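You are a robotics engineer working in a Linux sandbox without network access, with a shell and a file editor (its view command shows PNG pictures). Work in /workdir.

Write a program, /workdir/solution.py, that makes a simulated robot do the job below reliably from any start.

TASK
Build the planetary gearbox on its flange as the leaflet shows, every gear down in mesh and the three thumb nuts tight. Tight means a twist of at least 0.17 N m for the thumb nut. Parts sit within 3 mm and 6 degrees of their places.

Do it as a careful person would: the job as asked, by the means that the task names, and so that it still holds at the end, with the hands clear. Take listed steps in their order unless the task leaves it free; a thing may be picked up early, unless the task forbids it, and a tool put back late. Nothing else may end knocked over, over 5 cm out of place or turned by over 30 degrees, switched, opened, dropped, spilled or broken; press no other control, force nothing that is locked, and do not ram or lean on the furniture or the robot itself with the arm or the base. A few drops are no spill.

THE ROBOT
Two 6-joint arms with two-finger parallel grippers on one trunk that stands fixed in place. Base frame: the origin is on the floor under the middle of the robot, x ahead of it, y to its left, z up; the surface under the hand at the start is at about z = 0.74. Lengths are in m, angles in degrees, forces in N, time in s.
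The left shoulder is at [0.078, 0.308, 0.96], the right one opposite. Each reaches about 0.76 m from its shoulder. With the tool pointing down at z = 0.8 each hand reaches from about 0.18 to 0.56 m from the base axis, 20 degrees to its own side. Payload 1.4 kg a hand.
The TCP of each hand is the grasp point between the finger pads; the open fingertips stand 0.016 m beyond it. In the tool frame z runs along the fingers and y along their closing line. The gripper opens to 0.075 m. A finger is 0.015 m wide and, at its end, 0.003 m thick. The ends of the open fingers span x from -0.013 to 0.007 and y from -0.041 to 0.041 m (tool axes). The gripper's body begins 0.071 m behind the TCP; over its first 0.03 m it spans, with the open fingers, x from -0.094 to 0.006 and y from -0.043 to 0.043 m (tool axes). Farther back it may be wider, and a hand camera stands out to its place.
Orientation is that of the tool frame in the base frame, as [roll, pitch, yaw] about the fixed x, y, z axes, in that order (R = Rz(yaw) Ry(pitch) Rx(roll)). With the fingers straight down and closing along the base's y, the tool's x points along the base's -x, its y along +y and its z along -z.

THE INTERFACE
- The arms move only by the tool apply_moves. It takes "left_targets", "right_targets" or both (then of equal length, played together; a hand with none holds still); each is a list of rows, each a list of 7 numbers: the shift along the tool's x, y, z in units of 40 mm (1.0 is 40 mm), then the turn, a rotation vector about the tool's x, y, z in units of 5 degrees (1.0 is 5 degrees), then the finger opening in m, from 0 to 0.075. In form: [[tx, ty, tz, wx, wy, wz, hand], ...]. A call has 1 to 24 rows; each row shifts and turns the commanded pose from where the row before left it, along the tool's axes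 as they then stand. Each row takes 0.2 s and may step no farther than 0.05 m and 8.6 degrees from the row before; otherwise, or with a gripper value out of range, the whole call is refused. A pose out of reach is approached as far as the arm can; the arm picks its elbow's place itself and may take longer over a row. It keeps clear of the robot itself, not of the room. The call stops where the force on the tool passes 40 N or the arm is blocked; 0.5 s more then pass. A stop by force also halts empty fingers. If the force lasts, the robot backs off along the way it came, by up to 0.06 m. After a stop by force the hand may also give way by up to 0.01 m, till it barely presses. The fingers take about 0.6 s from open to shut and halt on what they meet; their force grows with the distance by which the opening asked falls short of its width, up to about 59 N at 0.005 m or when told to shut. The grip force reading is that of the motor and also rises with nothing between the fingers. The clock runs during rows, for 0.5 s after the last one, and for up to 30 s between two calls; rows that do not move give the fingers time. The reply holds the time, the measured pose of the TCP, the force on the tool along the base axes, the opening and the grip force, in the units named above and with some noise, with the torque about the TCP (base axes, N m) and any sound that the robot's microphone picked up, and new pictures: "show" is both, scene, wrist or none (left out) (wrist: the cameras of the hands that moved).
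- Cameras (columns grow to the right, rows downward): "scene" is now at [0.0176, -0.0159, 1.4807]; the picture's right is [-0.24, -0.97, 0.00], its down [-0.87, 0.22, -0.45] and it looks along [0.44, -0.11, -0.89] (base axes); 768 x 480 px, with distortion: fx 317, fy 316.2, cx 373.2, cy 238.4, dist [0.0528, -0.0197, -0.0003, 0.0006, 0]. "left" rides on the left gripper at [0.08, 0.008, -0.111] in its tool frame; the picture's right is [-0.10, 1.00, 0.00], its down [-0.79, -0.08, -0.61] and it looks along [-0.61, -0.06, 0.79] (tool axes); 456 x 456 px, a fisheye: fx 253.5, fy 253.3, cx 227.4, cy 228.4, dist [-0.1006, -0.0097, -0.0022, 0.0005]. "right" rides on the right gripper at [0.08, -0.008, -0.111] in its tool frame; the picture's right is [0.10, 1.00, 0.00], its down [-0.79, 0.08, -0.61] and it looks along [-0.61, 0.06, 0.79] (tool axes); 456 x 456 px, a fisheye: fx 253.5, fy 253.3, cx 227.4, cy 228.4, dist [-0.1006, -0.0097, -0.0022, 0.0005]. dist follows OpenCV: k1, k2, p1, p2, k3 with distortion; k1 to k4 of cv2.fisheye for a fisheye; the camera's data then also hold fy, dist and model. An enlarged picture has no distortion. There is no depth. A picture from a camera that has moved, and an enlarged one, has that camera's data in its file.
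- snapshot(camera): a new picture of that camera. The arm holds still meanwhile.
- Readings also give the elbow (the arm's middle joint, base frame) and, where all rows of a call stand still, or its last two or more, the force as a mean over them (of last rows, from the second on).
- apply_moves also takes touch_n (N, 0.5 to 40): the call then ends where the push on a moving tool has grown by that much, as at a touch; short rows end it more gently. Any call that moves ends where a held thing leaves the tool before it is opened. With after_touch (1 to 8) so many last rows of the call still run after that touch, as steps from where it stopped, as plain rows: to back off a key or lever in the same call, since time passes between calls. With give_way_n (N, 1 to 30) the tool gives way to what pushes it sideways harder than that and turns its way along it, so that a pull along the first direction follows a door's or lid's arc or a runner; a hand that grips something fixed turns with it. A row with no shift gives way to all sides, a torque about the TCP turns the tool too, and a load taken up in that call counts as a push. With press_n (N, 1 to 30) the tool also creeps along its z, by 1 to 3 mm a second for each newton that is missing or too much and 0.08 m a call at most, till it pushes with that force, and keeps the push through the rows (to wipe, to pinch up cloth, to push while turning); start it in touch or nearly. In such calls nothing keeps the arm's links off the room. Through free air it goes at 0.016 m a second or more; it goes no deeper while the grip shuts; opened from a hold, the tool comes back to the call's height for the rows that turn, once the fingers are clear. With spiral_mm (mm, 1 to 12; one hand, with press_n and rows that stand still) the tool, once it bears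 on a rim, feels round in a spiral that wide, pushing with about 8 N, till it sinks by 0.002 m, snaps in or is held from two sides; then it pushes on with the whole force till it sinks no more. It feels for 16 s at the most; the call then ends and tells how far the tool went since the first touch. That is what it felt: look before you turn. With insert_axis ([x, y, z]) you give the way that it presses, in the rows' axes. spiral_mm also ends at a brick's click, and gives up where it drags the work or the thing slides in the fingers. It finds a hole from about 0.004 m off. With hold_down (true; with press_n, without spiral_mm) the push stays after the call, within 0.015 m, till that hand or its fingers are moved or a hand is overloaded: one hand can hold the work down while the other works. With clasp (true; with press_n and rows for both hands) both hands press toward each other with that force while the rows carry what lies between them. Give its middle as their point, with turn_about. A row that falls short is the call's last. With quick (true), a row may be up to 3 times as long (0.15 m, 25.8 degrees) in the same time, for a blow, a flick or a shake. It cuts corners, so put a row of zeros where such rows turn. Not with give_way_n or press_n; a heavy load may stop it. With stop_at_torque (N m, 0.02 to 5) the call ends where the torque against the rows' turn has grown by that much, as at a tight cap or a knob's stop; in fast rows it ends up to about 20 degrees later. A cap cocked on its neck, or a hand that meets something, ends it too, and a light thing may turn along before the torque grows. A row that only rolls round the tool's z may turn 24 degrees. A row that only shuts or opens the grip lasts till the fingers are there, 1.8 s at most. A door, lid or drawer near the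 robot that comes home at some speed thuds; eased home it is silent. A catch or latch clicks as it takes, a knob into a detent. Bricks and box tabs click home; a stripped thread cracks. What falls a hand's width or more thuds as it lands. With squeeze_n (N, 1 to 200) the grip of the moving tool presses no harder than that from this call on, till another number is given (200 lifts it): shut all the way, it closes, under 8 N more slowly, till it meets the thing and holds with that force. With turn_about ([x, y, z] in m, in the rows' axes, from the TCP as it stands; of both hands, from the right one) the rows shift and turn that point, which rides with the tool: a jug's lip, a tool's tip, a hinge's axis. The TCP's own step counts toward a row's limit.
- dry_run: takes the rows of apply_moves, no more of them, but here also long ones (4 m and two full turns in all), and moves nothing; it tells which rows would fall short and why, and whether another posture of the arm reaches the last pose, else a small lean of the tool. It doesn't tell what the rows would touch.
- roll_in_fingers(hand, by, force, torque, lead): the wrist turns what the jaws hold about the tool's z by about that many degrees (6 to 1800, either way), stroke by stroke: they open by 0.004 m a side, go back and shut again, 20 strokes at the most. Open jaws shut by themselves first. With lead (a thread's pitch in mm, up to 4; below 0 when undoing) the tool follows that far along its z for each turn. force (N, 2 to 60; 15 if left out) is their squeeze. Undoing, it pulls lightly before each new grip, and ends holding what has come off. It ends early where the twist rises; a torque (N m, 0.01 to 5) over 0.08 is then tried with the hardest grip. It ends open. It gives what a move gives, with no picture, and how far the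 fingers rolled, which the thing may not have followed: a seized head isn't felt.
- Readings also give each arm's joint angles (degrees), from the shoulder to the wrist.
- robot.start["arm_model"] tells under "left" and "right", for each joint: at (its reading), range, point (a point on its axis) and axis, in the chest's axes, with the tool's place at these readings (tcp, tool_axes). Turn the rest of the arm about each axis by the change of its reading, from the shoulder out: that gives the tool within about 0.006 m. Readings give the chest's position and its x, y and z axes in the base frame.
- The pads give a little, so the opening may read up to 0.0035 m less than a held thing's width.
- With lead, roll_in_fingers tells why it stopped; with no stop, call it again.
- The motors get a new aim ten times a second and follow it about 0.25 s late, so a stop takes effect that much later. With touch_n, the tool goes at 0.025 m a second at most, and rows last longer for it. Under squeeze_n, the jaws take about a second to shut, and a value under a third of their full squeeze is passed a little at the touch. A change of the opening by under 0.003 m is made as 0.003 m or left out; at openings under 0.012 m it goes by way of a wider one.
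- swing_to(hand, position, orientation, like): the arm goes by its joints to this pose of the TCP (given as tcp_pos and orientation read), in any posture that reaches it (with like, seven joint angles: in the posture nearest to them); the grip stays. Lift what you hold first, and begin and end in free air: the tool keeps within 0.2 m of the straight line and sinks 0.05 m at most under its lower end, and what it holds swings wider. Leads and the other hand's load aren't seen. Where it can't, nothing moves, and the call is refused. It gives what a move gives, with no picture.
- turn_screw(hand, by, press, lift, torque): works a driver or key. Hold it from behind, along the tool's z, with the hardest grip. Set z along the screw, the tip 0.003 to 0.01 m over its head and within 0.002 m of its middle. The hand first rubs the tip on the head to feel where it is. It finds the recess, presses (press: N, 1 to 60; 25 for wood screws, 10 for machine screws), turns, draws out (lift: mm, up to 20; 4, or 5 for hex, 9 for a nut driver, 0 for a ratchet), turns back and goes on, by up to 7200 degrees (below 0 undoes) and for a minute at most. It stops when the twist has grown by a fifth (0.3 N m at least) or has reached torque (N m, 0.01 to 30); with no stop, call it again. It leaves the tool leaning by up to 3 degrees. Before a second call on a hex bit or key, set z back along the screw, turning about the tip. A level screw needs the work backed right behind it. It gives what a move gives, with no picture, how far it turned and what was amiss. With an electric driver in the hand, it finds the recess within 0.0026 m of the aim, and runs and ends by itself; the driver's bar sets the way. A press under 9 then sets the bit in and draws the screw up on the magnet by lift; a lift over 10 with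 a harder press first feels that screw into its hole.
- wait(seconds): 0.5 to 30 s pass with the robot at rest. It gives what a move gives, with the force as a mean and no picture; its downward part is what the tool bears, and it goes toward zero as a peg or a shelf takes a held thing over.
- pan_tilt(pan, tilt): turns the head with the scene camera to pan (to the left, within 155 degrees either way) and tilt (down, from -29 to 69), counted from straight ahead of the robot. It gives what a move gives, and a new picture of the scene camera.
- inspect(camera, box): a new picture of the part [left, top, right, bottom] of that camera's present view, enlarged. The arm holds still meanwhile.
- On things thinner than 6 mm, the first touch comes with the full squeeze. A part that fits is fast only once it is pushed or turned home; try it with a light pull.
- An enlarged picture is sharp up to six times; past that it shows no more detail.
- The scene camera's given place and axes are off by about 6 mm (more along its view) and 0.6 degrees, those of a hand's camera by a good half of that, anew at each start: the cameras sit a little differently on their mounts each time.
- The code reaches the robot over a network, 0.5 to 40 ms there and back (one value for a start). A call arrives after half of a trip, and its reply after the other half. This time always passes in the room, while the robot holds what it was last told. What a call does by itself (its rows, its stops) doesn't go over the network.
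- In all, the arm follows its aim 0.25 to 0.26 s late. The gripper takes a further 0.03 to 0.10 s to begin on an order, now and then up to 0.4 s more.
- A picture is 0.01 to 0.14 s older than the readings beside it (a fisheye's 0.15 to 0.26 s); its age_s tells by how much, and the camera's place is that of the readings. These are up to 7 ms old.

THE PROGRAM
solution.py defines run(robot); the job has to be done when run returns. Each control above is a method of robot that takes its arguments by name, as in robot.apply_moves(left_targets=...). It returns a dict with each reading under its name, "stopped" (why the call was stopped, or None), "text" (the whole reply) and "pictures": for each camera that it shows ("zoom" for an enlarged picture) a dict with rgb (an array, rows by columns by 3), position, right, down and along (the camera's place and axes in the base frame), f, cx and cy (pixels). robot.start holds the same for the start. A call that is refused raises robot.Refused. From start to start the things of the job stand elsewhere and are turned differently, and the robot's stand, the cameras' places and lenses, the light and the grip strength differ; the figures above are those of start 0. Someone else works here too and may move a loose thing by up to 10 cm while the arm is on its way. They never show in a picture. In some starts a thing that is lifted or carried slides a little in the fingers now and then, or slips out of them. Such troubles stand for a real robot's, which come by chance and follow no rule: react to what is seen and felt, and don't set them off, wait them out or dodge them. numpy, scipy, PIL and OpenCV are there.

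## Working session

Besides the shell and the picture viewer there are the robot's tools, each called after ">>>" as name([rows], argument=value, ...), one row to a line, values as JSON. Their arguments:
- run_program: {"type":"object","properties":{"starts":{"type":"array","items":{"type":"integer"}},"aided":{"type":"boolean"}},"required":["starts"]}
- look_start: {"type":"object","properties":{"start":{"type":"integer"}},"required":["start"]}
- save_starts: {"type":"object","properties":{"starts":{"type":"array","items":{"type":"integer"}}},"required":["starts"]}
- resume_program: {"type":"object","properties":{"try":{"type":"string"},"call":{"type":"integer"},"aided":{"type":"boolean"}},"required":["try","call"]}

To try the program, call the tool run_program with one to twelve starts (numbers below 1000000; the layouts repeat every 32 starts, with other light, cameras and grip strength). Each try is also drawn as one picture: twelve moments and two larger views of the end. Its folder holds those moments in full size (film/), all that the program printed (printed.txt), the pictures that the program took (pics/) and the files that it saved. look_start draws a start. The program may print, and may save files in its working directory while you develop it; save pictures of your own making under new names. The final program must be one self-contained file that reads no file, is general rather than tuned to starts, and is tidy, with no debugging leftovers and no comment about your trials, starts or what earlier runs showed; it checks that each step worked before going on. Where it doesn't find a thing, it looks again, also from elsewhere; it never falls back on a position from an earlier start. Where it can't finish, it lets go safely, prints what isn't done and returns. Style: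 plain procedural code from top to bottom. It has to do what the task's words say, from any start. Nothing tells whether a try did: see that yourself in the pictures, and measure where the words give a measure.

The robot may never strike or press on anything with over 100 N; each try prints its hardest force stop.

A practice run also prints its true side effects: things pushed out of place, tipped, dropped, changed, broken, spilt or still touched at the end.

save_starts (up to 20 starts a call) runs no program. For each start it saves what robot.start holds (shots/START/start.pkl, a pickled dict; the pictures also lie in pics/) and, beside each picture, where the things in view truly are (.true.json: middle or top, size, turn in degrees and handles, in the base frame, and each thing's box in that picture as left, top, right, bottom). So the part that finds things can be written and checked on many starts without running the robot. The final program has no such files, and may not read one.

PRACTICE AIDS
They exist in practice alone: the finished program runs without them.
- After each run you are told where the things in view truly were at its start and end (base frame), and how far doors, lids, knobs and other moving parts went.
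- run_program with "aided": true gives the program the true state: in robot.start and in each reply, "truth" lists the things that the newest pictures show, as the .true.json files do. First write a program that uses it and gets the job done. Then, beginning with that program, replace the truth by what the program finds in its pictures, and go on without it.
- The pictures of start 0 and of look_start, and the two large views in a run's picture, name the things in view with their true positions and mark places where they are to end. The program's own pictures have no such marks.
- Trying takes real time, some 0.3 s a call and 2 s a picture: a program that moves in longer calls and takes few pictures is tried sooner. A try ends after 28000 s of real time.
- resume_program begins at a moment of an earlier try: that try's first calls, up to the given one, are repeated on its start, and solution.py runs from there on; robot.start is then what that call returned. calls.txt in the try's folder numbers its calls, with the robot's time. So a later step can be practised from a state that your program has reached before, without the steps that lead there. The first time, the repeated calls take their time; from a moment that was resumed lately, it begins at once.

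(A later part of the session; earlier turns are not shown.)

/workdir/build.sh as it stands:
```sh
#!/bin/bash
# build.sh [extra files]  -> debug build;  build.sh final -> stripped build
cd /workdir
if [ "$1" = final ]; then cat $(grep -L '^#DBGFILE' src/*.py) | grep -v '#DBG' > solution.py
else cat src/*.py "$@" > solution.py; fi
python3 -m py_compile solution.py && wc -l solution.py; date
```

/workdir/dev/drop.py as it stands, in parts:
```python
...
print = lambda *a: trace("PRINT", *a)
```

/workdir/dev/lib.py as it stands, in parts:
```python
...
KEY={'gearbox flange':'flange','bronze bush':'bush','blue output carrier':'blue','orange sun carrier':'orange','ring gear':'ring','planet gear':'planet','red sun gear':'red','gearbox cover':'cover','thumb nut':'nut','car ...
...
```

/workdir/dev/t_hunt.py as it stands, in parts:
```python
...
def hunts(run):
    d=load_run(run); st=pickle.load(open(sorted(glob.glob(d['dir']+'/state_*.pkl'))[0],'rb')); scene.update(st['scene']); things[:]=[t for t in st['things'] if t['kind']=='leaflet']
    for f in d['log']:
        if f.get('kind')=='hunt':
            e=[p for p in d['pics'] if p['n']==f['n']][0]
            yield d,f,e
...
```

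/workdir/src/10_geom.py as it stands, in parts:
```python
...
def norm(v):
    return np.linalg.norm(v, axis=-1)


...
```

```bash
cd /workdir && cat src/50_look.py src/55_survey.py; cat dev/dropsum.py dev/l.sh dev/drop.py dev/main.py
```

```text
# ---------------------------------------------------------------- looking with a hand's camera

LEAST_SUPPORT = 0.55


def zoom_box(view, p, half, least):
    rows, columns = view["image"].shape[:2]
    size = np.array([columns, rows])
    reach = size / rows * np.clip(half * scale_at(view, p), least, rows / 2 - 1)
    middle = np.clip(project(view, p), reach, size - reach)
    return [int(round(x)) for x in (*(middle - reach), *(middle + reach))]


def look(arm, p, half):
    """An enlarged picture of what lies within half of the point p."""
    hand = arm["hand"]
    box = zoom_box(dict(arm["lens"], pose=tool_now(arm) @ arm["mount"]), p, half, 38)
    reply = arm["robot"].inspect(camera=hand, box=box)
    view = make_view(reply["pictures"]["zoom"])
    trace_picture(hand, reply)  #DBG
    view["number"] = CUR["pic"]  #DBG
    return posed(arm, view)


def posed(arm, view):
    """Sets a view's pose, and what of the hand is in its way, from the arm as it stands."""
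    tool = tool_now(arm)
    view["pose"] = tool @ arm["mount"]
    view["blockers"] = [(gripper_shape(round(arm["width"])), tool, 0.9)]
    if arm["held"]:
        view["blockers"].append((SHAPES[arm["held"]["kind"]], tool @ arm["hold"], 0.9))
    return view


def calibrate_mount(arm):
    """Finds how the camera sits on the hand from the outline of the fingers at two openings."""
    views, groups = [], []
    for opening in (60, 25):
        relax(arm, 6, opening)
        views.append(dict(look(arm, apply(tool_now(arm), [-8, 0, -6]), opening / 2 + 24), pose=arm["given mount"], blockers=[]))
        groups.append([(gripper_shape(arm["width"]), np.eye(4))])
    shifts = np.stack(np.meshgrid(*[np.arange(-9, 9.1, 1.0)] * 3), -1).reshape(-1, 3)
    scores = sum(sweep([view], group, [np.eye(4)], shifts, 1.5)[0] for view, group in zip(views, groups))
    T, prior = frame(shifts[scores.argmax()]), np.eye(4)
    loose = np.array([4, 4, 4, 0.3 * DEG, 0.3 * DEG, 0.3 * DEG])
    for _ in range(2):
        first, first_support, spread = refine(views[:1], groups[0], T, prior, loose)
        T, support, _ = refine(views[1:], groups[1], first, first, spread)
    trace("mount", arm["hand"], difference(T, np.eye(4)) / SC, first_support, support)  #DBG
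    arm["mount"] = inverse(T) @ arm["given mount"]
    return min(first_support, support) > 0.5


def expected_spread(arm, T):
    """How the fit of the landmark at T depends on the arm's errors, and the covariance that it is expected to have."""
    J = jacobian(arm, arm["now"], T[:3, 3])
    H = np.c_[-J @ error_terms(arm, arm["now"]), -np.eye(6)[:, :3], np.eye(6)]
    unmodelled = J @ np.diag(np.square(np.array([0.1, 0.05, 0.05, 0.08, 0.08, 0.1]) * DEG)) @ J.T
    return H, H @ arm["doubt"] @ H.T + unmodelled + covariance([0.25, 0.25, 0.25, 0.1 * DEG, 0.1 * DEG, 0.1 * DEG])


def set_landmark(arm, thing, shift, yaw):
    arm["landmark"] = thing
    arm["errors"][14:], arm["doubt"][14:], arm["doubt"][:, 14:] = 0, 0, 0
    arm["doubt"][14:, 14:] = covariance([shift, shift, *ERROR_SPREAD[16:19], yaw])


def landmark_pose(arm):
    """Where the arm expects its landmark: the table's height and slope, as the arm finds them, differ from place to place."""
    return nudged(arm["landmark"]["T"], arm["errors"][14:])


def fit_landmark(arm, view, radius):
    """Finds the landmark, which stands on the table, in a view within radius of where it is thought to be."""
    thing, T = arm["landmark"], landmark_pose(arm)
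    spread = expected_spread(arm, T)[1]
    step = np.clip(radius / 6, 1.2, max(2.0, SIZE[thing["kind"]] / 13))
    layer = max(4.0, 3 * step)
    layers = int(2.5 * np.sqrt(spread[2, 2]) / layer)
    turning = min(2.5 * np.sqrt(spread[5, 5]), PERIOD.get(thing["kind"], 0) / 2 * DEG)
    shifts = disc_of_shifts(radius, step, np.arange(-layers, layers + 1) * layer)
    loose = spread + covariance([radius / 2, radius / 2, 0, 0, 0, turning / 2])
    fits = [refine([view], group_of(thing), T, T, loose, neighbours(thing), 2.0),
            search([view], group_of(thing), spun(T, turning, step / SIZE[thing["kind"]]), shifts, step, loose, neighbours(thing))]
    T, support, _ = max(fits, key=lambda fit: fit[1])
    return refine([view], group_of(thing), T, landmark_pose(arm), loose, neighbours(thing), 1.0)[:2]


def locate(arm, thing, radius=8.0, view=None):
    """Measures a thing on the table in a picture, and from it the arm's own errors. Returns the view, or None."""
    if arm["landmark"] is not thing:
        set_landmark(arm, thing, 3.0, 5 * DEG)
    radius = max(radius, 2.5 * np.sqrt(np.trace(expected_spread(arm, thing["T"])[1][:2, :2])))
    view = view or look(arm, middle_of(thing), max(SIZE[thing["kind"]], HEIGHT[thing["kind"]] * 0.6) + radius)
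    T, support = fit_landmark(arm, view, radius)
    if thing["kind"] not in PERIOD:
        T = T @ upright(yaw=yaw_of(inverse(T) @ thing["T"]))
    H, spread = expected_spread(arm, thing["T"])
    miss = difference(T, landmark_pose(arm))
    surprise = miss @ np.linalg.solve(spread, miss)
    trace("locate", arm["hand"], thing["kind"], "sup", support, "miss", miss / SC, "surprise", float(surprise), "radius", float(radius))  #DBG
    trace_fit(view, group_of(thing), T, neighbours(thing), support)  #DBG
    if support < LEAST_SUPPORT:
        return None
    flat = np.array([1, 1, 0, 0, 0, 1])
    if surprise > 30:
        move_thing(thing, nudged(thing["T"], miss * flat))
        set_landmark(arm, thing, 10.0, 10 * DEG)
        H, spread = expected_spread(arm, thing["T"])
    T, support, after = refine([view], group_of(thing), T, landmark_pose(arm), spread, neighbours(thing), 0.8, 0.1 / SIZE[thing["kind"]])
    gain = arm["doubt"] @ H.T @ np.linalg.inv(spread)
    arm["errors"] += gain @ difference(T, landmark_pose(arm))
    arm["doubt"] += covariance(0.01 * ERROR_SPREAD) - gain @ (spread - after) @ gain.T
    move_thing(thing, nudged(thing["T"], arm["errors"][14:] * flat))
    arm["errors"][14:] *= 1 - flat
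    before = view["pose"]
    view["seen at"] = posed(arm, view)["pose"] @ inverse(before) @ T
    trace("   left", difference(view["seen at"], thing["T"]) / SC, "T", thing["T"][:2, 3], yaw_of(thing["T"]) / DEG)  #DBG
    return view


# ---------------------------------------------------------------- surveying the table with the head's camera

CELL = 2.0
GRID = np.stack(np.meshgrid(np.arange(120, 1000, CELL), np.arange(-860, 860, CELL), [TABLE], indexing="ij"), -1)[:, :, 0]
# For each kind: its colour, and the inner radius, outer radius and height of the patch that shows this colour from above.
PATCH = {"flange": ("grey", 0, 60, 14), "cover": ("dull", 0, 45, 10), "ring": ("dull", 34, 47, 18), "blue": ("blue", 0, 26, 25),
         "orange": ("warm", 0, 29, 21), "red": ("red", 0, 12, 11), "bush": ("metal", 0, 19, 13), "holder": ("warm", 0, 28, 12),
         "nut": ("metal", 0, 12, 9), "planet": ("metal", 0, 13, 12)}
# The tilt at which a carrier rests when it has tipped over.
TIPPED = {"blue": 44.0, "orange": 44.0}
scene = {"lift": 0.0, "edges": None, "bare": None, "spots": {}, "empty": []}


def from_above(view):
    """The log of a picture's colours laid out on the table's plane, and how far inside the picture each cell is."""
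    pixels = project(view, GRID)
    size = np.array(view["image"].shape[1::-1])
    return np.log(sample(view["image"], pixels) + 4), np.minimum(pixels, size - 1 - pixels).min(-1)


def hue_of(colours):
    return colours[..., [0, 2]] - colours[..., 1:2]


def find_table(view):
    """The table's edges, as lines with outward normals."""
    colours, inside = from_above(view)
    colours = cv2.GaussianBlur(colours, (0, 0), 1.5)
    usual = np.median(colours[(np.abs(GRID[..., 0] - 480) < 120) & (np.abs(GRID[..., 1]) < 400) & (inside > 0)], axis=0)
    wood = (norm(hue_of(colours - usual)) < 0.11) & (colours[..., 1] > usual[1] - 0.5) & (inside > 0)
    _, labels, stats, _ = cv2.connectedComponentsWithStats(cv2.morphologyEx(wood.astype(np.uint8), cv2.MORPH_OPEN, np.ones((9, 9))))
    scene["bare"] = labels == 1 + stats[1:, cv2.CC_STAT_AREA].argmax()
    scene["edges"] = ConvexHull(GRID[scene["bare"]][:, :2]).equations


def room_to_edge(p):
    return -(p[..., :2] @ scene["edges"][:, :2].T + scene["edges"][:, 2]).max(-1)


def colour_maps(views):
    """For each colour, how much each cell of the table looks like it, taken from the view that shows the cell best."""
    best, tints = np.zeros(GRID.shape[:2]), np.zeros(GRID.shape, np.float32)
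    top = room_to_edge(GRID[::4, ::4]).repeat(4, 0).repeat(4, 1)[:GRID.shape[0], :GRID.shape[1]] > 3
    for rank, view in enumerate(views):
        colours, inside = from_above(view)
        valid = top & (inside > 0)
        if (valid & scene["bare"]).sum() < 500:
            continue
        wood = (valid & (norm(hue_of(colours) - np.median(hue_of(colours[valid & scene["bare"]]), axis=0)) < 0.09)).astype(np.float32)
        tint = colours - cv2.blur(colours * wood[..., None], (61, 61)) / (cv2.blur(wood, (61, 61))[..., None] + 1e-4)
        merit = np.where(valid, inside + 1 if rank else 0.5, 0)
        tints[merit > best], best = tint[merit > best], np.maximum(best, merit)
    (red, blue), light = np.moveaxis(hue_of(tints), -1, 0), tints[..., 1]
    ramp = lambda x, low, high: np.clip((x - low) / (high - low), 0, 1)
    grey = ramp(blue - red, 0.14, 0.24) * ramp(blue, 0.06, 0.12) * ramp(blue - red, 0.85, 0.65)
    maps = {"grey": grey, "dull": grey * ramp(light, 0.35, 0.2), "blue": ramp(blue - red, 0.65, 0.85),
            "red": ramp(red, 0.3, 0.45) * ramp(light, -0.3, -0.5)}
    maps["warm"] = np.maximum.reduce([ramp(-blue, 0.06, 0.16), ramp(light, 0.05, 0.15), ramp(-light, 0.3, 0.5)]) * (1 - np.maximum.reduce(list(maps.values())))
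    # Glare can make brass as white as steel.
    return dict(maps, metal=np.minimum(maps["warm"] + grey, 1))


def spots_for(kind, maps, eye):
    """The likeliest places of a kind's middle, best first."""
    colour, inner, outer, height = PATCH[kind]
    reach = int(outer / CELL) + 5
    radii = np.hypot(*np.mgrid[-reach:reach + 1, -reach:reach + 1]) * CELL
    patch, round_it = (radii >= inner) & (radii <= outer), ((radii > outer + 3) & (radii <= outer + 9)) | (radii < inner - 8)
    score = cv2.filter2D(maps[colour], -1, (patch / patch.sum() - 0.7 * round_it / round_it.sum()).astype(np.float32))
    spots = []
    while score.max() > 0.13 and len(spots) < COUNT[kind] + 14:
        p = GRID[np.unravel_index(score.argmax(), score.shape)]
        score[norm(GRID[..., :2] - p[:2]) < outer + 8] = 0
        spots.append(p + (eye - p) * height / (eye[2] - TABLE) * [1, 1, 0])
    return spots


def resting_pose(kind, p, R):
    """A part turned by R, with its middle over p and its lowest point on the table."""
    middle = R @ UP * HEIGHT[kind] / 2
    return frame((p[0] - middle[0], p[1] - middle[1], TABLE - (SHAPES[kind]["skin"] @ R.T)[:, 2].min()), R)


def lying_poses(kind, p, tilts, step):
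    """A part at p with its axis tipped by each of the tilts, every way and turned every way, about step degrees apart."""
    return [resting_pose(kind, p, turn((0, 0, way)) @ turn((0, tilt, 0)) @ turn((0, 0, spin))) for tilt in np.array(tilts) * DEG
            for way in np.linspace(0, 2 * np.pi, max(1, round(360 / step * np.sin(tilt))), endpoint=False)
            for spin in np.arange(0, PERIOD.get(kind, 1), 30 if kind in ("blue", "orange") and tilt % np.pi else 15) * DEG]


def best_view(views, p):
    """The enlarged view that has p most in its middle, or else the whole one."""
    inside = [min(*pixel, *(view["image"].shape[1::-1] - pixel)) for view in views[1:] for pixel in [project(view, p)]]
    return views[1 + int(np.argmax(inside))] if max(inside) > 25 else views[0]


def fit_from_head(views, group, poses, radius, tilting=0.6 * DEG, height=2.5):
    view, step = best_view(views, poses[0][:3, 3] + 15 * UP), 2.0
    others = [(SHAPES[thing["kind"]], thing["T"]) for thing in things if norm(thing["T"][:2, 3] - poses[0][:2, 3]) < 130
              and thing["where"] == "table" and thing["kind"] != group[0][0]["kind"]]
    spread = [radius, radius, height, tilting, tilting, 10 * DEG]
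    T, support, _ = search([view], group, poses, disc_of_shifts(radius, step), step, spread, others, tries=2)
    if height > 5:
        T, support = max((T, support), refine([view], group, T, T, [30, 30, 30, 2 * DEG, 2 * DEG, 10 * DEG], others, 3)[:2], key=lambda fit: fit[1])
    trace_fit(view, group, T, others, support)  #DBG
    return T, support


def level(T):
    return upright(T[0, 3], T[1, 3], TABLE, yaw_of(T))


def on_leaflet(p):
    return any(x > 0 and abs(y) < 210 + 0.45 * x for leaflet in the("leaflet") for x, y, _ in [apply(inverse(leaflet["T"]), p)])


def taken(kind, p):
    """Whether a known thing stands where a part of this kind would have to be at p."""
    return on_leaflet(p) or any(norm((middle_of(thing) - p)[:2]) < 0.7 * (SIZE[thing["kind"]] + SIZE[kind])
                                for thing in things if thing["where"] == "table" and thing["kind"] != "leaflet")


def missing(kind):
    return COUNT[kind] - len(the(kind))


def false_leads(kind, T):
    """How often a part of this kind was believed to be at T, and then was not."""
    return sum(other == kind and norm((apply(T, UP * HEIGHT[kind] / 2) - p)[:2]) < 18 for other, p in scene["empty"])


def find_flange(views, spots):
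    """Looks for the flange, with what is built on it, first where it was."""
    known = the("flange")
    group = group_of(known[0]) if known else [(SHAPES["flange"], np.eye(4))]
    starts = [spun(thing["T"], 6 * DEG, 3 * DEG) for thing in known] + [spun(frame(p), 60 * DEG, 4 * DEG) for p in spots if p[0] < 740][:6]
    for poses in starts:
        T, support = fit_from_head(views, group, poses, 14, height=2.5 if known else 12)
        if support > 0.57:
            if known:
                was = yaw_of(known[0]["T"])
                move_thing(known[0], upright(*T[:2, 3], TABLE, was + wrap(yaw_of(T) - was, 120 * DEG)))
            else:
                scene["lift"] += TABLE - T[2, 3]
                add_thing("flange", level(T))
            return True
    return False


def find_leaflet(view):
    behind = shifted(frame(the("flange")[0]["T"][:3, 3]), [150, 0, 0])
    T, support, _ = search([view], [(SHAPES["leaflet"], np.eye(4))], spun(behind, 20 * DEG, 1.5 * DEG), disc_of_shifts(140, 6), 6,
                           [20, 20, 3, DEG, DEG, 5 * DEG])
    trace_fit(view, [(SHAPES["leaflet"], np.eye(4))], T, [], support)  #DBG
    add_thing("leaflet", level(T) if support > 0.35 else shifted(behind, [-40, 0, 0]))


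def find_parts(views, kind, spots):
    group, turning = [(SHAPES[kind], np.eye(4))], PERIOD.get(kind, 0) / 2 * DEG
    least = {"planet": 0.46, "nut": 0.72}.get(kind, 0.62)
    built = [(SHAPES[thing["kind"]], thing["T"]) for thing in the("flange") + stack()]
    spots = scene["spots"][kind] = [p for p in spots if seen(views[0], p[None] + 9 * UP, built)[0]]
    for tilt in [0, TIPPED[kind]] if kind in TIPPED else [0]:
        fits = []
        for p in spots:
            if taken(kind, p) or sum(support > least + 0.15 for _, support in fits) >= missing(kind):
                continue
            if tilt == 0:
                T, support = fit_from_head(views, group, spun(frame(p), turning, 2.5 / SIZE[kind]), 22 if kind == "holder" else 11)
                fits.append((level(T), support))
            else:
                fits.append(fit_from_head(views, group, lying_poses(kind, p, [tilt], 10), 13, 4 * DEG))
        trace("survey", kind, tilt, np.array([support for _, support in fits]))  #DBG
        fits = [(T, support - 0.12 * false_leads(kind, T)) for T, support in fits]
        for T, support in sorted(fits, key=lambda fit: -fit[1]):
            if support > least and missing(kind) and not taken(kind, T[:3, 3]):
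                add_thing(kind, T)


def head_view(picture):
    view = make_view(picture)
    return dict(view, pose=shifted(view["pose"], scene["lift"] * UP))


def survey_views(robot, pan, tilt):
    """The whole picture of the table, then enlarged ones that together cover the part within reach."""
    reply = robot.pan_tilt(pan=pan, tilt=tilt)
    trace_picture("scene", reply)  #DBG
    views = [head_view(reply["pictures"]["scene"])]
    views[0]["number"] = CUR["pic"]  #DBG
    if scene["edges"] is None:
        find_table(views[0])
    front = GRID[room_to_edge(GRID[:, GRID.shape[1] // 2]).clip(None, 0).argmax(), 0, 0]
    for ahead, sides in ((115, (-400, 0, 400)), (365, (-420, 0, 420))):
        for side in sides:
            reply = robot.inspect(camera="scene", box=zoom_box(views[0], np.array([front + ahead, side, TABLE]), 155, 40))
            trace_picture("scene", reply)  #DBG
            views.append(head_view(reply["pictures"]["zoom"]))
            views[-1]["number"] = CUR["pic"]  #DBG
    return views


def read_survey(views):
    """Finds the flange and the things that are missing. Returns whether the flange was seen."""
    maps, eye = colour_maps(views), views[0]["pose"][:3, 3]
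    if not find_flange(views, spots_for("flange", maps, eye)):
        return False
    if missing("leaflet"):
        for view in views:
            view["pose"] = shifted(view["given"], scene["lift"] * UP)
        find_table(views[0])
        find_leaflet(views[0])
        maps = colour_maps(views)
    for kind in list(PATCH)[1:]:
        if missing(kind):
            find_parts(views, kind, spots_for(kind, maps, eye))
    return True
import sys,glob,re
for f in sorted(glob.glob('/workdir/runs/%s_start*/log.txt'%sys.argv[1])):
    print('==',f.split('/')[-2]); cur=[]
    for l in open(f):
        w=l.split()
        if len(w)<3: continue
        if w[2]=='SLIPPED': cur=['%s %s:'%(w[0].split('.')[0],w[3])]
        elif w[2]=='FOUND': cur.append('F%s%d'%('' if w[4]=='table' else 'w',float(w[-1])))
        elif w[2]=='HUNT': cur.append('h')
        elif w[2]=='SHIFT': cur.append('%s%d>%d'%('' if not cur or w[3] in cur[0] else w[3],float(w[-3]),float(w[-1])))
        elif w[2]=='SETBACK' and 'was dropped' not in l: cur.append('['+re.sub(r" \[.*|the ","",' '.join(w[3:]))+']')
        elif w[2]=='BUG': cur.append('BUG')
        elif w[2]=='RESULT':
            r=re.sub(r"lying \[\] |missing \[\] |setbacks \d+ |truth \[\]","",' '.join(w[4:]))
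            s=' '.join(cur)
            if cur: print('  ',s.split(':')[0] if re.fullmatch(r"\S+ \S+ h F[0-5]",s) else s[:420],r.replace("'",""))
            cur=[]
    if cur: print('   (end)',' '.join(cur)[:420])
#!/bin/bash
# l.sh RUN START... : short log
r=$1; shift
for s in "$@"; do echo == $s; grep -E "${P:-BUILD|SHIFT|FIT|SEATED|stuck [3-9]|SPOT|DRAW|SCREW|SETBACK|SURVEY|HUNT|FOUND|Error|SLIPPED|STOP}" /workdir/runs/${r}_start$s/log.txt | grep -vE 'held thing left|SURVEY True missing \{\} lying \[\]|time limit' | sed -E "s/\['run', ('do_next_piece', )+/[/; s/'//g; s/ +/ /g; s/([0-9]{2})\.[0-9]*/\1/g" | cut -c1-${W:-150}; done


DROPS = dict(n=0, t0=None, kind=None)
ORDER = ["nut", "bush", "nut", "red", "nut", "planet", "bush", "nut", "orange", "ring", "blue", "cover"]


def do_next_piece(robot):
    if max(a["t"] for a in arms.values()) > 1400:
        raise KeyError("time limit")
    try:
        drop_piece(robot)
    except (RuntimeError, robot.Refused):
        raise
    except Exception:
        trace("BUG Error", traceback.format_exc())
        raise RuntimeError("bug")


def drop_piece(robot):
    if work["unsure"]:
        free_hands()
        find_again(robot)
        work["unsure"] = False
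    checkpoint(robot)
    if work["spot"] is None:
        work["spot"] = the("flange")[0]["T"][:3, 3].copy()
        builders.__globals__["builders"] = lambda thing: list(arms.values())
        DROPS["rng"] = np.random.default_rng(int(abs(robot.start["right_tcp_pos"][0]) * 1e4))
        DROPS["n"] = int(DROPS["rng"].integers(12))
    lying = [t for t in things if not stands(t) and t["kind"] in GRIP]
    if lying and work["setbacks"] < 6:
        return shift_thing(lying[0])
    if DROPS["kind"] and missing(DROPS["kind"]) and work["setbacks"] < 3:
        raise RuntimeError("still missing")
    trace("RESULT", DROPS["kind"], "lying", [t["kind"] for t in lying], "missing", [k for k in GRIP if missing(k)], "setbacks", work["setbacks"], "truth", [(t["name"][:8], t["tilt"]) for t in CUR["truth"] or [] if t["tilt"] > 5 and "planet" not in t["name"]])
    if lying:
        raise KeyError("gave up")
    work["setbacks"] = 0
    rng = DROPS["rng"]
    DROPS["n"] += 1
    kind = DROPS["kind"] = ORDER[DROPS["n"] % 12]
    if not the(kind):
        return
    thing = the(kind)[rng.integers(len(the(kind)))]
    seats = [(cost, upright(*p, yaw + yaw_of(thing["T"]))) for cost, p in free_places(thing) for yaw in np.arange(0, 360, 30) * DEG]
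    arm, G, S = plan_transfer(thing, seats, MOVING_LEANS, False, HANDS)
    look_first(arm, thing, G)
    take(arm, thing, G)
    T = tool_now(arm)
    lean = np.arctan2(-G[2, 0], -G[2, 2])
    for to in (lean + rng.choice([-1, 1]) * 65 * DEG, lean + 60 * DEG, lean - 50 * DEG, lean):
        U = tool_pose(np.r_[S[:2, 3], TABLE + rng.uniform(80, 130)], bearing(arm, S[:3, 3]), to)
        if reachable(arm, U) is not None and lowest(U, 30, load_boxes(arm)) > 20:
            break
    travel(arm, U)
    send(arm, [arm["aim"] + np.eye(6)[3] * k * np.sign(lean - to) * -6 * DEG for k in (0, 1, 2, 3)], arm["width"] + 14)
    arm["a moment ago"] = arm["now"]
    trace("SLIPPED", kind, tool_now(arm)[:3, 3], "tilt", (to - lean) / DEG)
    lose(thing, "was dropped")


print = lambda *a: trace("PRINT", *a)


_run = run


def run(robot):
    try:
        _run(robot)
    except Exception:
        trace(traceback.format_exc()); print(traceback.format_exc()[-500:])
    finally:
        trace_end(robot)
```

```bash
cd /workdir && cat dev/t_hunt.py /tmp/t3.py; grep -n "BUG" -A14 runs/027_start97/log.txt | cut -c1-220 | head -40
```

```text
import sys; sys.path.insert(0,'/workdir/dev')
exec(open('/workdir/dev/lib.py').read())
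def hunts(run):
    d=load_run(run); st=pickle.load(open(sorted(glob.glob(d['dir']+'/state_*.pkl'))[0],'rb')); scene.update(st['scene']); things[:]=[t for t in st['things'] if t['kind']=='leaflet']
    for f in d['log']:
        if f.get('kind')=='hunt':
            e=[p for p in d['pics'] if p['n']==f['n']][0]
            yield d,f,e
def hunt_view(d,f,e):
    v=make_view(load_pic(e['file']),f['pose']); v['blockers']=[(gripper_shape(round(e['width'][e['camera']])),f['blockers'][0][1],0.9)]
    return v,[(SHAPES[k],T) for k,T in f['bodies']]
if __name__=='__main__':
  for a in sys.argv[1:]:
    run,ns=a.split(':'); ns=[int(n) for n in ns.split(',')]
    for d,f,e in hunts(run.replace('/','_start')):
        if f['n'] not in ns: continue
        v,b=hunt_view(d,f,e); k=f['what']; t=time.time()
        T,s=fit_anyhow(v,k,f['p'],f['radius'],f['top'],b)
        print(run,f['n'],k,'was %.2f'%f['support'],None if f['T'] is None else int(tilt_of(f['T'])/DEG),'now %.2f'%s,None if T is None else (int(tilt_of(T)/DEG),apply(T,UP*HEIGHT[k]/2)),'%.0fs'%(time.time()-t),[(t['tilt'],np.array(t['centre'])*1000) for t in e['truth'] if KEY.get(t['name'])==k and norm(np.array(t['centre'][:2])*1000-f['p'][:2])<130],flush=True)
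exec(open('/workdir/dev/t_hunt.py').read().split("if __name__")[0])
for run in sys.argv[1:]:
    last=-9
    for d,f,e in hunts(run):
        k=f['what']
        tr=[(t['tilt'],np.array(t['centre'])*1000) for t in e['truth'] if KEY.get(t['name'])==k and norm(np.array(t['centre'][:2])*1000-f['p'][:2])<f['radius']+25]
        if f['support']>0.75 and f['T'] is not None and tilt_of(f['T'])<.2: continue
        if f['n']-last<12 and f['n']>0 and last>0 and cnt>=2: continue
        cnt=cnt+1 if f['n']-last<12 else 1; last=f['n']
        v,b=hunt_view(d,f,e); t=time.time()
        try: T,s=fit_anyhow(v,k,f['p'],f['radius'],f['top'],b)
        except Exception as x: print(run,f['n'],repr(x)); continue
        print(run[9:],f['n'],k,'was %.2f'%f['support'],None if f['T'] is None else int(tilt_of(f['T'])/DEG),'now %.2f'%s,*(() if T is None else (int(tilt_of(T)/DEG),apply(T,UP*HEIGHT[k]/2).astype(int))),'|',*['%d%s'%(a,b.astype(int)) for a,b in tr if not(a<3 and b[2]>770)],flush=True)
335: 642.3 p144 BUG Error Traceback (most recent call last):
336-  File "solution.py", line 2535, in do_next_piece
337-    drop_piece(robot)
338-    ~~~~~~~~~~^^^^^^^
339-  File "solution.py", line 2570, in drop_piece
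340-    arm, G, S = plan_transfer(thing, seats, MOVING_LEANS, False, HANDS)
341-    ^^^^^^^^^
342-TypeError: cannot unpack non-iterable NoneType object
343-
344- 642.3 p144 PRINT Setback: bug
345- 642.3 p144 SETBACK bug ['do_next_piece', 'drop_piece', 'run', 'do_next_piece']
346- 642.3 p151 survey cover 0 [0.83]
347- 642.3 p151 survey ring 0 [0.92 0.92]
348- 642.3 p151 survey blue 0 [0.93]
349- 642.3 p151 survey blue 44.00 []
```

```bash
cd /workdir && cat > /tmp/h.py <<'E'
exec(open('/workdir/dev/t_hunt.py').read().split("if __name__")[0])
for run in sys.argv[1:]:
    for d,f,e in hunts(run):
        k=f['what']
        tr=[(t['tilt'],np.array(t['centre'])*1000) for t in e['truth'] if KEY.get(t['name'])==k and norm(np.array(t['centre'][:2])*1000-f['p'][:2])<150]
        if f['support']>0.6: continue
        print(run[9:],f['n'],k,'r',f['radius'],'sup %.2f'%f['support'],'|',*['%d d%d z%d'%(a,norm((b-f['p'])[:2]),b[2]) for a,b in tr],flush=True)
E
./build.sh dev/main.py; python3 /tmp/h.py 027_start96 027_start97 027_start99 027_start100 027_start102 027_start103 | head -80
```

```text
2536 solution.py
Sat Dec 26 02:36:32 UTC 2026
96 59 orange r 65 sup 0.43 | 0 d93 z760
96 60 orange r 65 sup 0.44 | 0 d93 z760
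96 71 ring r 65 sup 0.55 | 0 d91 z753
96 84 blue r 65 sup 0.38 |
96 85 blue r 65 sup 0.44 |
96 131 cover r 65 sup 0.49 | 0 d106 z753
96 132 cover r 65 sup 0.46 | 0 d106 z753
96 143 nut r 65 sup 0.50 | 0 d83 z746
96 144 nut r 65 sup 0.48 | 0 d83 z746
96 155 bush r 65 sup 0.41 |
96 156 bush r 65 sup 0.52 |
96 256 nut r 65 sup 0.47 | 180 d139 z746
96 257 nut r 65 sup 0.50 | 180 d139 z746
97 27 nut r 65 sup 0.48 |
97 28 nut r 65 sup 0.53 |
97 62 nut r 65 sup 0.34 | 180 d94 z746
97 63 nut r 65 sup 0.38 | 180 d94 z746
97 81 orange r 65 sup 0.35 | 180 d129 z760
97 82 orange r 65 sup 0.36 | 180 d129 z760
97 136 cover r 65 sup 0.58 | 0 d107 z753
97 137 cover r 65 sup 0.57 | 0 d107 z753
97 166 planet r 30 sup 0.42 |
97 168 planet r 80 sup 0.51 |
97 170 planet r 80 sup 0.53 |
97 172 planet r 80 sup 0.53 |
97 176 bush r 65 sup 0.45 | 0 d86 z749
97 177 bush r 65 sup 0.43 | 0 d86 z749
97 188 nut r 65 sup 0.54 |
97 189 nut r 65 sup 0.52 |
97 207 red r 65 sup 0.46 |
97 208 red r 65 sup 0.44 |
97 230 red r 80 sup 0.51 |
97 231 red r 80 sup 0.46 |
97 232 red r 80 sup 0.54 |
97 234 red r 80 sup 0.50 |
97 236 red r 80 sup 0.49 |
97 238 red r 80 sup 0.40 |
97 261 red r 80 sup 0.49 |
97 263 red r 80 sup 0.30 |
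97 265 red r 80 sup 0.48 |
97 288 red r 80 sup 0.36 |
97 293 red r 80 sup 0.40 |
97 318 red r 80 sup 0.40 |
97 320 red r 80 sup 0.47 |
97 322 red r 80 sup 0.44 |
97 350 red r 80 sup 0.49 |
97 352 red r 80 sup 0.46 |
97 354 red r 80 sup 0.41 |
99 27 nut r 65 sup 0.50 |
99 28 nut r 65 sup 0.56 |
99 50 nut r 30 sup 0.40 |
99 51 nut r 80 sup 0.47 |
99 52 nut r 80 sup 0.55 |
99 56 nut r 65 sup 0.46 |
99 78 nut r 30 sup 0.52 |
99 79 nut r 30 sup 0.51 |
99 80 nut r 80 sup 0.45 |
99 89 nut r 80 sup 0.60 |
99 114 nut r 30 sup 0.45 |
99 120 nut r 65 sup 0.58 |
99 122 nut r 65 sup 0.56 |
99 144 nut r 30 sup 0.41 |
99 145 nut r 30 sup 0.50 |
99 147 nut r 80 sup 0.55 |
99 149 nut r 80 sup 0.59 |
99 151 nut r 80 sup 0.53 |
99 153 nut r 80 sup 0.56 |
99 155 nut r 80 sup 0.54 |
99 185 nut r 30 sup 0.38 |
99 187 nut r 80 sup 0.59 |
99 189 nut r 80 sup 0.59 |
99 191 nut r 80 sup 0.53 |
99 220 nut r 30 sup 0.40 |
99 222 nut r 80 sup 0.56 |
99 224 nut r 80 sup 0.57 |
99 226 nut r 80 sup 0.53 |
99 232 nut r 65 sup 0.51 | 90 d18 z752
99 355 bush r 65 sup 0.38 | 180 d146 z749
99 356 bush r 65 sup 0.47 | 180 d146 z749
99 404 orange r 30 sup 0.48 |Traceback (most recent call last):
  File "/tmp/h.py", line 7, in <module>
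    print(run[9:],f['n'],k,'r',f['radius'],'sup %.2f'%f['support'],'|',*['%d d%d z%d'%(a,norm((b-f['p'])[:2]),b[2]) for a,b in tr],flush=True)
    ~~~~~^^^^^^^^^^^^^^^^^^^^^^^^^^^^^^^^^^^^^^^^^^^^^^^^^^^^^^^^^^^^^^^^^^^^^^^^^^^^^^^^^^^^^^^^^^^^^^^^^^^^^^^^^^^^^^^^^^^^^^^^^^^^^^^^^^^^^
BrokenPipeError: [Errno 32] Broken pipe
Exception ignored on flushing sys.stdout:
BrokenPipeError: [Errno 32] Broken pipe
```

```bash
cd /workdir && cat src/35_parts.py | sed -n 1,175p; cat dev/t_face.py; grep -nE "orange" runs/027_start97/log.txt | cut -c1-170 | head -30
```

```text
# ---------------------------------------------------------------- the parts, each in a frame at the middle of its underside

THIRDS = np.array([0, 120, 240]) * DEG
STUD_RADIUS, STUD_TOP, PIN_RADIUS, STAGE_HEIGHT = 49.0, 103.0, 24.0, 26.0


def add_disc(s, radius, low, high, bore=0.0):
    add_tube(s, radius, low, high, bore=bore)
    add_circle(s, radius, low)
    add_circle(s, radius, high)


def add_pin(s, radius, low, high, chamfer, at=(0, 0)):
    add_tube(s, radius, low, high - 1.3 * chamfer, at)
    add_tube(s, radius - chamfer, high - 1.3 * chamfer, high, at, wall=False)
    add_circle(s, radius - chamfer, high, at)
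    add_circle(s, radius, low, at)
    s["bulk"].append((at[0], at[1], radius - chamfer, high - 1, high))


def add_gear(s, high, bore, lying):
    """Twelve teeth with pointed ends. A gear that lies shows their sides and both ends."""
    add_tube(s, 9.7, 0, high, bore=bore, wall=False)
    s["bulk"].append((0, 0, 13.5, 0, high))
    flank = [(9.2, -1.65), (11, -1.65), (13.5, -0.4), (13.5, 0.4), (11, 1.65), (9.2, 1.65)]
    end = [(9.2, -0.8), (12.8, 0), (9.2, 0.8)]
    for a in np.arange(12) * 30 * DEG:
        T = upright(yaw=a)
        add_hull(s, apply(T, [(x, y, z) for x, y in flank for z in (2, high - 2)] + [(x, y, z) for x, y in end for z in (0, high)]))
        add_line(s, apply(T, [(13.55, 0, 3), (13.55, 0, high - 3)]), 1.0 if lying else 4.0)
        for z in (0, high) if lying else (high,):
            add_line(s, apply(T, [(9.9, -0.9, z), (13.4, 0, z), (9.9, 0.9, z)]))
            add_circle(s, 9.8, z, span=(a + 7 * DEG, a + 23 * DEG))


def add_lugged_wall(s, high, solid):
    s["walls"].append((0, 0, 44, 0, high))
    s["bulk"].append((0, 0, 44, 0, high))
    for a in THIRDS:
        at, T = polar(STUD_RADIUS, a), upright(yaw=a)
        for z in (0, high):
            add_circle(s, 8, z, at, (a - 80 * DEG, a + 80 * DEG))
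            add_circle(s, 44, z, span=(a + 11.8 * DEG, a + 108.2 * DEG))
            for side in (1, -1):
                add_line(s, apply(T, [(50.4, side * 7.88, z), (43.1, side * 9, z)]))
        add_circle(s, 2.82, high, at)
        s["bulk"].append((at[0], at[1], 8.5, 0, high))
        if solid:
            add_tube(s, 8, 0, high, at, bore=2.8)
            add_hull(s, apply(T, [(x, side * y, z) for x, y in ((43.1, 9), (46.2, 8)) for side in (1, -1) for z in (0, high)]))


def part_shape(kind, lying=False):
    s = dict(shape(), kind=kind)
    if kind == "flange":
        add_disc(s, 60, 0, 20, bore=14.9)
        add_tube(s, 15, 0, 9.8, bore=10, wall=False)
        for radius, z in ((15.2, 20), (10.05, 9.8)):
            add_circle(s, radius, z)
        for a in THIRDS:
            add_pin(s, 2.5, 20, STUD_TOP, 1.0, polar(STUD_RADIUS, a))
    if kind == "bush":
        add_disc(s, 18.9, 9.6, 17.6, bore=8.3)
        add_tube(s, 14.6, 0, 9.6, bore=8.3)
        add_circle(s, 9.55, 17.6)
        add_circle(s, 14.6, 0.8)
        add_circle(s, 8.3, 0)
    if kind in ("blue", "orange"):
        low = 22 if kind == "blue" else 16
        add_disc(s, 28.87, low, low + 8)
        for a in THIRDS:
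            add_pin(s, 4, low + 8, low + 24, 1.45, polar(PIN_RADIUS, a))
    if kind == "blue":
        add_disc(s, 7.9, 1.5, 22) if lying else add_tube(s, 7.9, 0, 22)
    if kind == "orange":
        add_gear(s, 16, 0, lying)
    if kind == "ring":
        add_lugged_wall(s, 26, True)
        add_tube(s, 44, 0, 26, bore=38.4, wall=False)
        add_tube(s, 43, 14, 24, bore=35.5, wall=False)
        s["bulk"].append((0, 0, 34.5, 14, 26))
        for a in np.arange(5, 360, 10) * DEG:
            add_line(s, apply(upright(yaw=a), [(38.2, -0.8, 26), (34.8, 0, 26), (38.2, 0.8, 26)]), 1.4)
            add_line(s, apply(upright(yaw=a), [(38.2, -0.8, 14), (34.8, 0, 14), (38.2, 0.8, 14)]), 3.0)
            add_circle(s, 38.35, 26, span=(a + 2.5 * DEG, a + 7.5 * DEG))
    if kind == "cover":
        add_lugged_wall(s, 15, False)
        add_disc(s, 13, 15, 27, bore=5.4)
        add_circle(s, 5.44, 27)
    if kind in ("planet", "planet's hub"):
        for radius, z in ((5.2, 18.1), (4.25, 17.05), (5.2, -0.1), (4.25, 0.95))[:4 if lying else 2]:
            add_circle(s, radius, z)
    if kind == "planet":
        add_gear(s, 18, 4.25, lying)
    if kind == "planet's hub":
        add_tube(s, 9.7, 0, 18, bore=4.25, wall=False)
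        add_circle(s, 9.8, 18)
        s["bulk"].append((0, 0, 13.5, 0, 18))
    if kind == "red":
        add_gear(s, 18, 0, lying)
        add_pin(s, 4.95, 18, 48.1, 1.55)
    if kind == "nut":
        add_disc(s, 11.8, 3.8, 12.8, bore=2.8)
        add_disc(s, 7.45, 0, 3.8)
        for z in (0, 12.8):
            add_circle(s, 2.8, z)
    if kind == "stud's tip":
        add_pin(s, 2.5, -5, 0, 1.0)
    if kind == "holder":
        corners = np.array([polar(20 * 2 ** 0.5, a * DEG) for a in range(45, 406, 90)])
        for scale, z in ((1, 0), (1, 27), (0.4, 27)):
            add_line(s, corners * scale + z * UP)
        for corner in corners[:4]:
            add_line(s, [corner, corner + 27 * UP])
            s["bulk"].append((corner[0] * 0.7, corner[1] * 0.7, 8, 0, 27))
        add_hull(s, np.vstack([corners, corners + 27 * UP]))
        s["bulk"].append((0, 0, 20, 0, 27))
    if kind == "leaflet":
        add_line(s, [(0, 210, 1), (0, -210, 1), (148.5, -210, 257), (148.5, 210, 257), (0, 210, 1)], 5.0)
        s["bulk"] += [(148.5 * (1 + side * share), y, 0, 257 * (1 - share), 257 * (1 - share))
                      for y in np.linspace(-210, 210, 36) for share in np.linspace(0, 1, 25) for side in (-1, 1) if side < 0 or abs(y) > 200]
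    return dict(finished(s), lying=part_shape(kind, True) if kind in ("planet", "red", "blue", "orange") and not lying else None)


COUNT = {"flange": 1, "bush": 1, "blue": 1, "orange": 1, "ring": 2, "planet": 6, "red": 1, "cover": 1, "nut": 3, "holder": 1, "leaflet": 1}
# The turn after which a part looks the same again; round ones have none.
PERIOD = {"flange": 120, "blue": 120, "orange": 120, "ring": 120, "cover": 120, "planet": 30, "red": 30, "holder": 90}
# The height of the middle of a part's widest piece, which looks the same upside down.
WAIST = {"bush": 13.6, "blue": 26, "orange": 20, "ring": 13, "planet": 9, "red": 9, "cover": 7.5, "nut": 8.3}
SHAPES = {kind: part_shape(kind) for kind in COUNT}
HUB, TIP = part_shape("planet's hub"), part_shape("stud's tip")
SIZE = {kind: norm(s["skin"][:, :2]).max() for kind, s in SHAPES.items()}
HEIGHT = {kind: s["skin"][:, 2].max() for kind, s in SHAPES.items()}
things = []


def add_thing(kind, T):
    things.append({"kind": kind, "T": T, "where": "table"})
    return things[-1]


def the(kind, where=None):
    return [thing for thing in things if thing["kind"] == kind and where in (None, thing["where"])]


def stack():
    return [thing for thing in things if thing["where"] == "stack"]


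def middle_of(thing):
    return apply(thing["T"], UP * HEIGHT[thing["kind"]] / 2)


def fixed_on(thing):
    return [member for member in stack() if thing["kind"] == "flange" and member["kind"] in ("bush", "ring", "cover")]


def group_of(thing):
    """A thing's shape, for the flange also those of what is fixed on it, each with its place in the thing's frame."""
    return [(SHAPES[member["kind"]], inverse(thing["T"]) @ member["T"]) for member in [thing] + fixed_on(thing)]


def move_thing(thing, T):
    for member in stack() if thing["kind"] == "flange" else []:
        member["T"] = T @ inverse(thing["T"]) @ member["T"]
    thing["T"] = T


def neighbours(thing):
    """The shapes and poses of what may hide a thing."""
    return [(SHAPES[other["kind"]], other["T"]) for other in things
            if other["where"] != "hand" and norm(other["T"][:2, 3] - thing["T"][:2, 3]) < 130
            and not any(other is own for own in [thing] + fixed_on(thing))]
import sys; sys.path.insert(0,'/workdir/dev')
exec(open('/workdir/dev/lib.py').read())
def merits(v,k,T,o):
    g=[(SHAPES[k],I4)]; out=[]
    for U in (T,turned_over(k,T)):
        V,s,_=refine([v],g,U,U,allowed(3,3,2,5),o); out.append((s,len(visible_edges(v,g,V,o)[0])))
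    return out
for R in sys.argv[1:]:
    d=load_run(R); res={}
    for f in fits_of(d):
        k=f['group'][0][0]
        if k in('nut','bush','ring') and f['note'] in ('','find') and f['support']>.55 and abs(f['T'][2,2])>.98 and [p for p in d['pics'] if p['n']==f['n']][0]['camera']!='scene':
            v,g,o=fit_view(d,f); T=f['T']; up=T[2,2]>0
            (su,nu),(sd,nd)=merits(v,k,T if up else turned_over(k,T),o)
            res.setdefault((k,bool(up)),[]).append('%.2f/%.2f'%(sd-su,(sd-.35)*nd**.5/((su-.35)*nu**.5)))
    print(R[4:],' '.join('%s%s %s'%(k,'' if up else 'DOWN',' '.join(x[::2] if up else x).replace('0.','.')) for (k,up),x in res.items()),flush=True)
7:  20.0 p7   survey orange 0 [0.39 0.91]
8:  20.0 p7   survey orange 44.00 []
83: 164.4 p35  survey orange 0 [0.36 0.91]
84: 164.4 p35  survey orange 44.00 []
107: 195.9 p46  survey orange 0 [0.38 0.91]
108: 195.9 p46  survey orange 44.00 []
141: 243.8 p58  survey orange 0 [0.4  0.91]
142: 243.8 p58  survey orange 44.00 []
175: 305.4 p70  survey orange 0 [0.4  0.91]
176: 305.4 p70  survey orange 44.00 []
187: 318.0 p78  locate right orange sup 0.88 miss [-0.2  -0.49 -0.49 -0.31  0.12  0.19] surprise 1.02 radius 14.00
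190: 321.4 p79  locate right orange sup 0.85 miss [ 0.05 -1.56 -0.39 -0.1   0.07 -0.12] surprise 1.73 radius 8.00
193: 329.8 p79  grip orange width 56.60 squeeze 56.60 [ 0.52 -0.47  0.99  0.18 -0.07 -0.09]
194: 332.9 p80  hold orange sup 0.83 change [ 0.68 -0.3  -0.32 -0.81  0.28 -0.02] tilt 1.17
196: 342.3 p80  SLIPPED orange [ 422.3  -345.81  782.41] tilt 60.00
197: 342.3 p80  PRINT Setback: the orange was dropped
198: 342.3 p80  SETBACK the orange was dropped ['run', 'do_next_piece', 'drop_piece', 'lose']
200: 353.3 p81  HUNT orange [ 432.39 -347.1 ] top 20 sup 0.35 [ 425.8  -291.74  778.33] tilt 97.86
202: 369.6 p82  HUNT orange [ 432.39 -347.1 ] top 20 sup 0.36 [ 462.99 -294.91  756.99] tilt 67.59
208: 387.6 p89  survey orange 0 [0.4  0.64 0.25 0.27 0.36 0.39 0.24 0.29 0.21]
209: 387.6 p89  survey orange 44.00 []
218: 387.6 p96  RESULT orange lying [] missing [] setbacks 1 truth [('orange s', 180), ('thumb nu', 180)]
244: 439.9 p108 survey orange 0 [0.38 0.63 0.27 0.28 0.27 0.34 0.39 0.28]
245: 439.9 p108 survey orange 44.00 []
254: 439.9 p115 RESULT ring lying [] missing [] setbacks 1 truth [('orange s', 180), ('thumb nu', 180)]
276: 516.0 p127 survey orange 0 [0.38 0.64 0.3  0.28 0.35 0.39 0.27]
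277: 516.0 p127 survey orange 44.00 []
301: 561.1 p132 RESULT blue lying [] missing [] setbacks 1 truth [('orange s', 180), ('thumb nu', 180)]
325: 642.3 p144 survey orange 0 [0.39 0.65 0.3  0.28 0.37 0.39 0.29]
326: 642.3 p144 survey orange 44.00 []
```

```bash
cd /workdir && sed "s/k in('nut','bush','ring')/k in('orange','blue','cover')/; s#'%.2f/%.2f'%(sd-su,(sd-.35)\*nd\*\*.5/((su-.35)\*nu\*\*.5))#k[0]+'%.2f'%(sd-su)#; s/x\[::2\]/x/" dev/t_face.py > /tmp/tf.py && ls runs | tr '\n' ' ' | cut -c1-1500; time python3 /tmp/tf.py $(ls runs | grep ^023 | head -12) 2>&1 | cut -c1-250
```

```text
001_start0 003_start0 004_start0 004_start1 005_start0 006_start0 007_start3 007_start4 007_start6 008_start3 008_start4 009_start0 009_start2 009_start33 009_start37 009_start41 009_start8 010_start7 011_start7 012_start3 013_start3 014_start0 014_start1 015_start0 015_start3 015_start4 016_start3 017_start3 018_start3 019_start3 020_start0 020_start3 020_start4 021_start0 022_start0 023_start0 023_start1 023_start10 023_start11 023_start2 023_start3 023_start4 023_start5 023_start6 023_start7 023_start8 023_start9 024_start32 024_start34 024_start36 024_start39 025_start32 025_start33 025_start34 025_start35 025_start36 025_start37 025_start38 025_start39 025_start40 025_start41 025_start42 025_start43 026_start64 026_start65 026_start66 026_start67 026_start68 026_start69 026_start70 026_start71 026_start72 026_start73 026_start74 026_start75 027_start100 027_start102 027_start103 027_start96 027_start97 027_start99 
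start0 cover c-.24 c-.25 c-.21 blue b-.10 b-.11 b-.16 b-.11 b.01 b-.24 b-.13 b-.20 b-.14 b-.15 b-.13 b-.18 b-.17 b-.12 b-.14 b.03 b.03 b.00 b.05 b-.10 b-.05 b.00 b.02 orange o-.32 o-.31 o-.31 o.03 o-.07 o-.11 o-.30 o-.28 o-.29 o-.30 o-.30 o-.22 o-.24
start1 cover c-.22 c-.23 c-.21 c-.22 c-.22 blue b-.18 b-.21 b-.24 b-.11 b-.10 b-.13 b-.14 b-.01 b-.01 b-.22 b-.12 b-.16 b-.12 b-.11 b-.16 b-.16 b-.14 b.03 b.02 b-.05 b-.09 b.01 orange o-.31 o-.30 o-.29 o-.27 o-.25 o-.27 o-.01 o-.20 o-.29 o-.29 o-.26 
start10 cover c-.21 c-.23 c-.20 c-.20 c-.19 orange o-.27 o-.27 o-.29 o-.29 o-.26 o-.26 o-.08 o-.16 o-.28 o-.26 o-.27 o-.22 o-.14 o-.16 o-.14 o-.12 o-.01 o.00 o-.07 o-.05 o-.06 o-.05 o-.05 o.00 o-.02 blue b-.19 b-.18 b-.17 b-.13 b-.11 b-.14 b-.23 b-.0
start11 cover c-.23 c-.21 c-.19 blue b-.13 b-.12 b-.16 b-.10 b-.02 b-.24 b-.14 b-.26 b-.23 b-.27 b-.25 b-.13 b-.14 b-.16 b-.12 b-.16 b.02 b-.04 b-.08 b-.03 b.02 orange o-.32 o-.31 o-.32 o.02 o-.19 o-.28 o-.30 o-.17 o-.19 o-.22 o-.16 o-.13 o-.25 o.00 
start2 cover c-.25 c-.25 c-.23 c-.20 blue b-.16 b-.13 b-.12 b-.13 b-.03 b.00 b-.21 b-.08 b-.07 b-.12 b-.21 b-.01 b-.08 b-.09 b-.07 b-.07 b-.06 b-.06 b-.03 orange o-.31 o-.30 o-.28 o.04 o-.20 o-.25 o-.23 o-.29 o-.21 o-.24 o-.21 o-.21 o-.21 o-.18 o-.21
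start3 cover c-.22 c-.22 c-.20 blue b-.09 b-.08 b-.14 b-.13 b-.01 b-.01 b-.20 b-.14 b-.09 b-.11 b-.13 b-.13 b-.14 b-.11 b.10 b-.08 b-.06 b.01 orange o-.30 o-.29 o-.31 o-.18 o-.15 o-.30 o-.32 o-.30 o-.34 o-.31 o-.27 o-.28 o-.10 o-.19 o-.19 o-.18
start4 cover c-.21 c-.22 c-.20 c-.20 c-.20 blue b-.10 b-.10 b-.17 b-.10 b-.05 b-.24 b-.09 b-.10 b-.09 b-.14 b-.14 b-.11 b-.08 b-.16 b.01 b-.11 b-.05 b.10 b.09 b.05 b.09 orange o-.32 o-.28 o-.33 o-.27 o-.07 o-.01 o-.31 o-.31 o-.01 o-.00 o-.22 o-.18 o-
start5 cover c-.22 c-.24 c-.20 c-.22 c-.23 blue b-.17 b-.10 b-.08 b-.18 b-.10 b.02 b-.18 b-.11 b-.18 b-.18 b-.15 b-.17 b-.16 b-.16 b-.11 b-.10 b-.15 b-.12 b-.09 b-.12 b-.03 b-.03 b-.06 b-.04 b-.04 b-.04 orange o-.31 o-.28 o-.28 o.00 o-.25 o-.29 o-.29
start6 cover c-.25 c-.26 c-.24 c-.23 c-.24 blue b-.18 b-.13 b-.17 b.01 b.03 b.05 b-.21 b-.18 b-.22 b-.16 b-.12 b-.16 b-.10 b-.16 b.02 b-.06 b-.10 b-.03 b-.05 b.01 b.02 orange o-.30 o-.28 o-.28 o-.00 o-.21 o-.24 o-.29 o-.30 o-.10 o-.20 o-.19 o-.19 o-.
start7 cover c-.23 c-.25 c-.19 c-.20 c-.20 blue b-.28 b-.26 b-.27 b-.28 b-.29 b-.10 b-.10 b-.17 b-.10 b.06 b-.25 b-.18 b-.14 b-.16 b-.15 b-.20 b-.03 b-.17 b-.07 b-.02 b-.05 b-.06 b-.11 b-.02 orange o-.27 o-.24 o-.26 o-.06 o-.13 o-.07 o-.01 o-.30 o-.2
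start8 cover c-.22 c-.22 c-.22 blue b-.15 b-.15 b-.18 b-.06 b.01 b-.21 b-.22 b-.20 b-.19 b-.17 b-.18 b.02 b-.13 b-.05 b-.14 b-.13 b-.04 b-.03 b-.01 orange o-.31 o-.32 o-.28 o-.17 o-.26 o-.25 o-.20 o-.26 o-.31 o-.32 o-.30 o-.25 o-.20 o-.19 o-.18 o-.16
start9 cover c-.24 c-.23 c-.23 c-.19 c-.22 blue b-.24 b-.14 b-.13 b-.20 b-.12 b-.02 b-.01 b-.01 b-.21 b-.14 b-.17 b-.20 b-.15 b-.09 b-.14 b-.11 b-.09 b-.06 b-.03 b-.10 b-.05 b-.01 orange o-.33 o-.32 o-.30 o-.10 o-.16 o-.13 o-.33 o-.26 o-.34 o-.31 o-.
real	0m46.138s
user	0m43.982s
sys	0m0.719s
```

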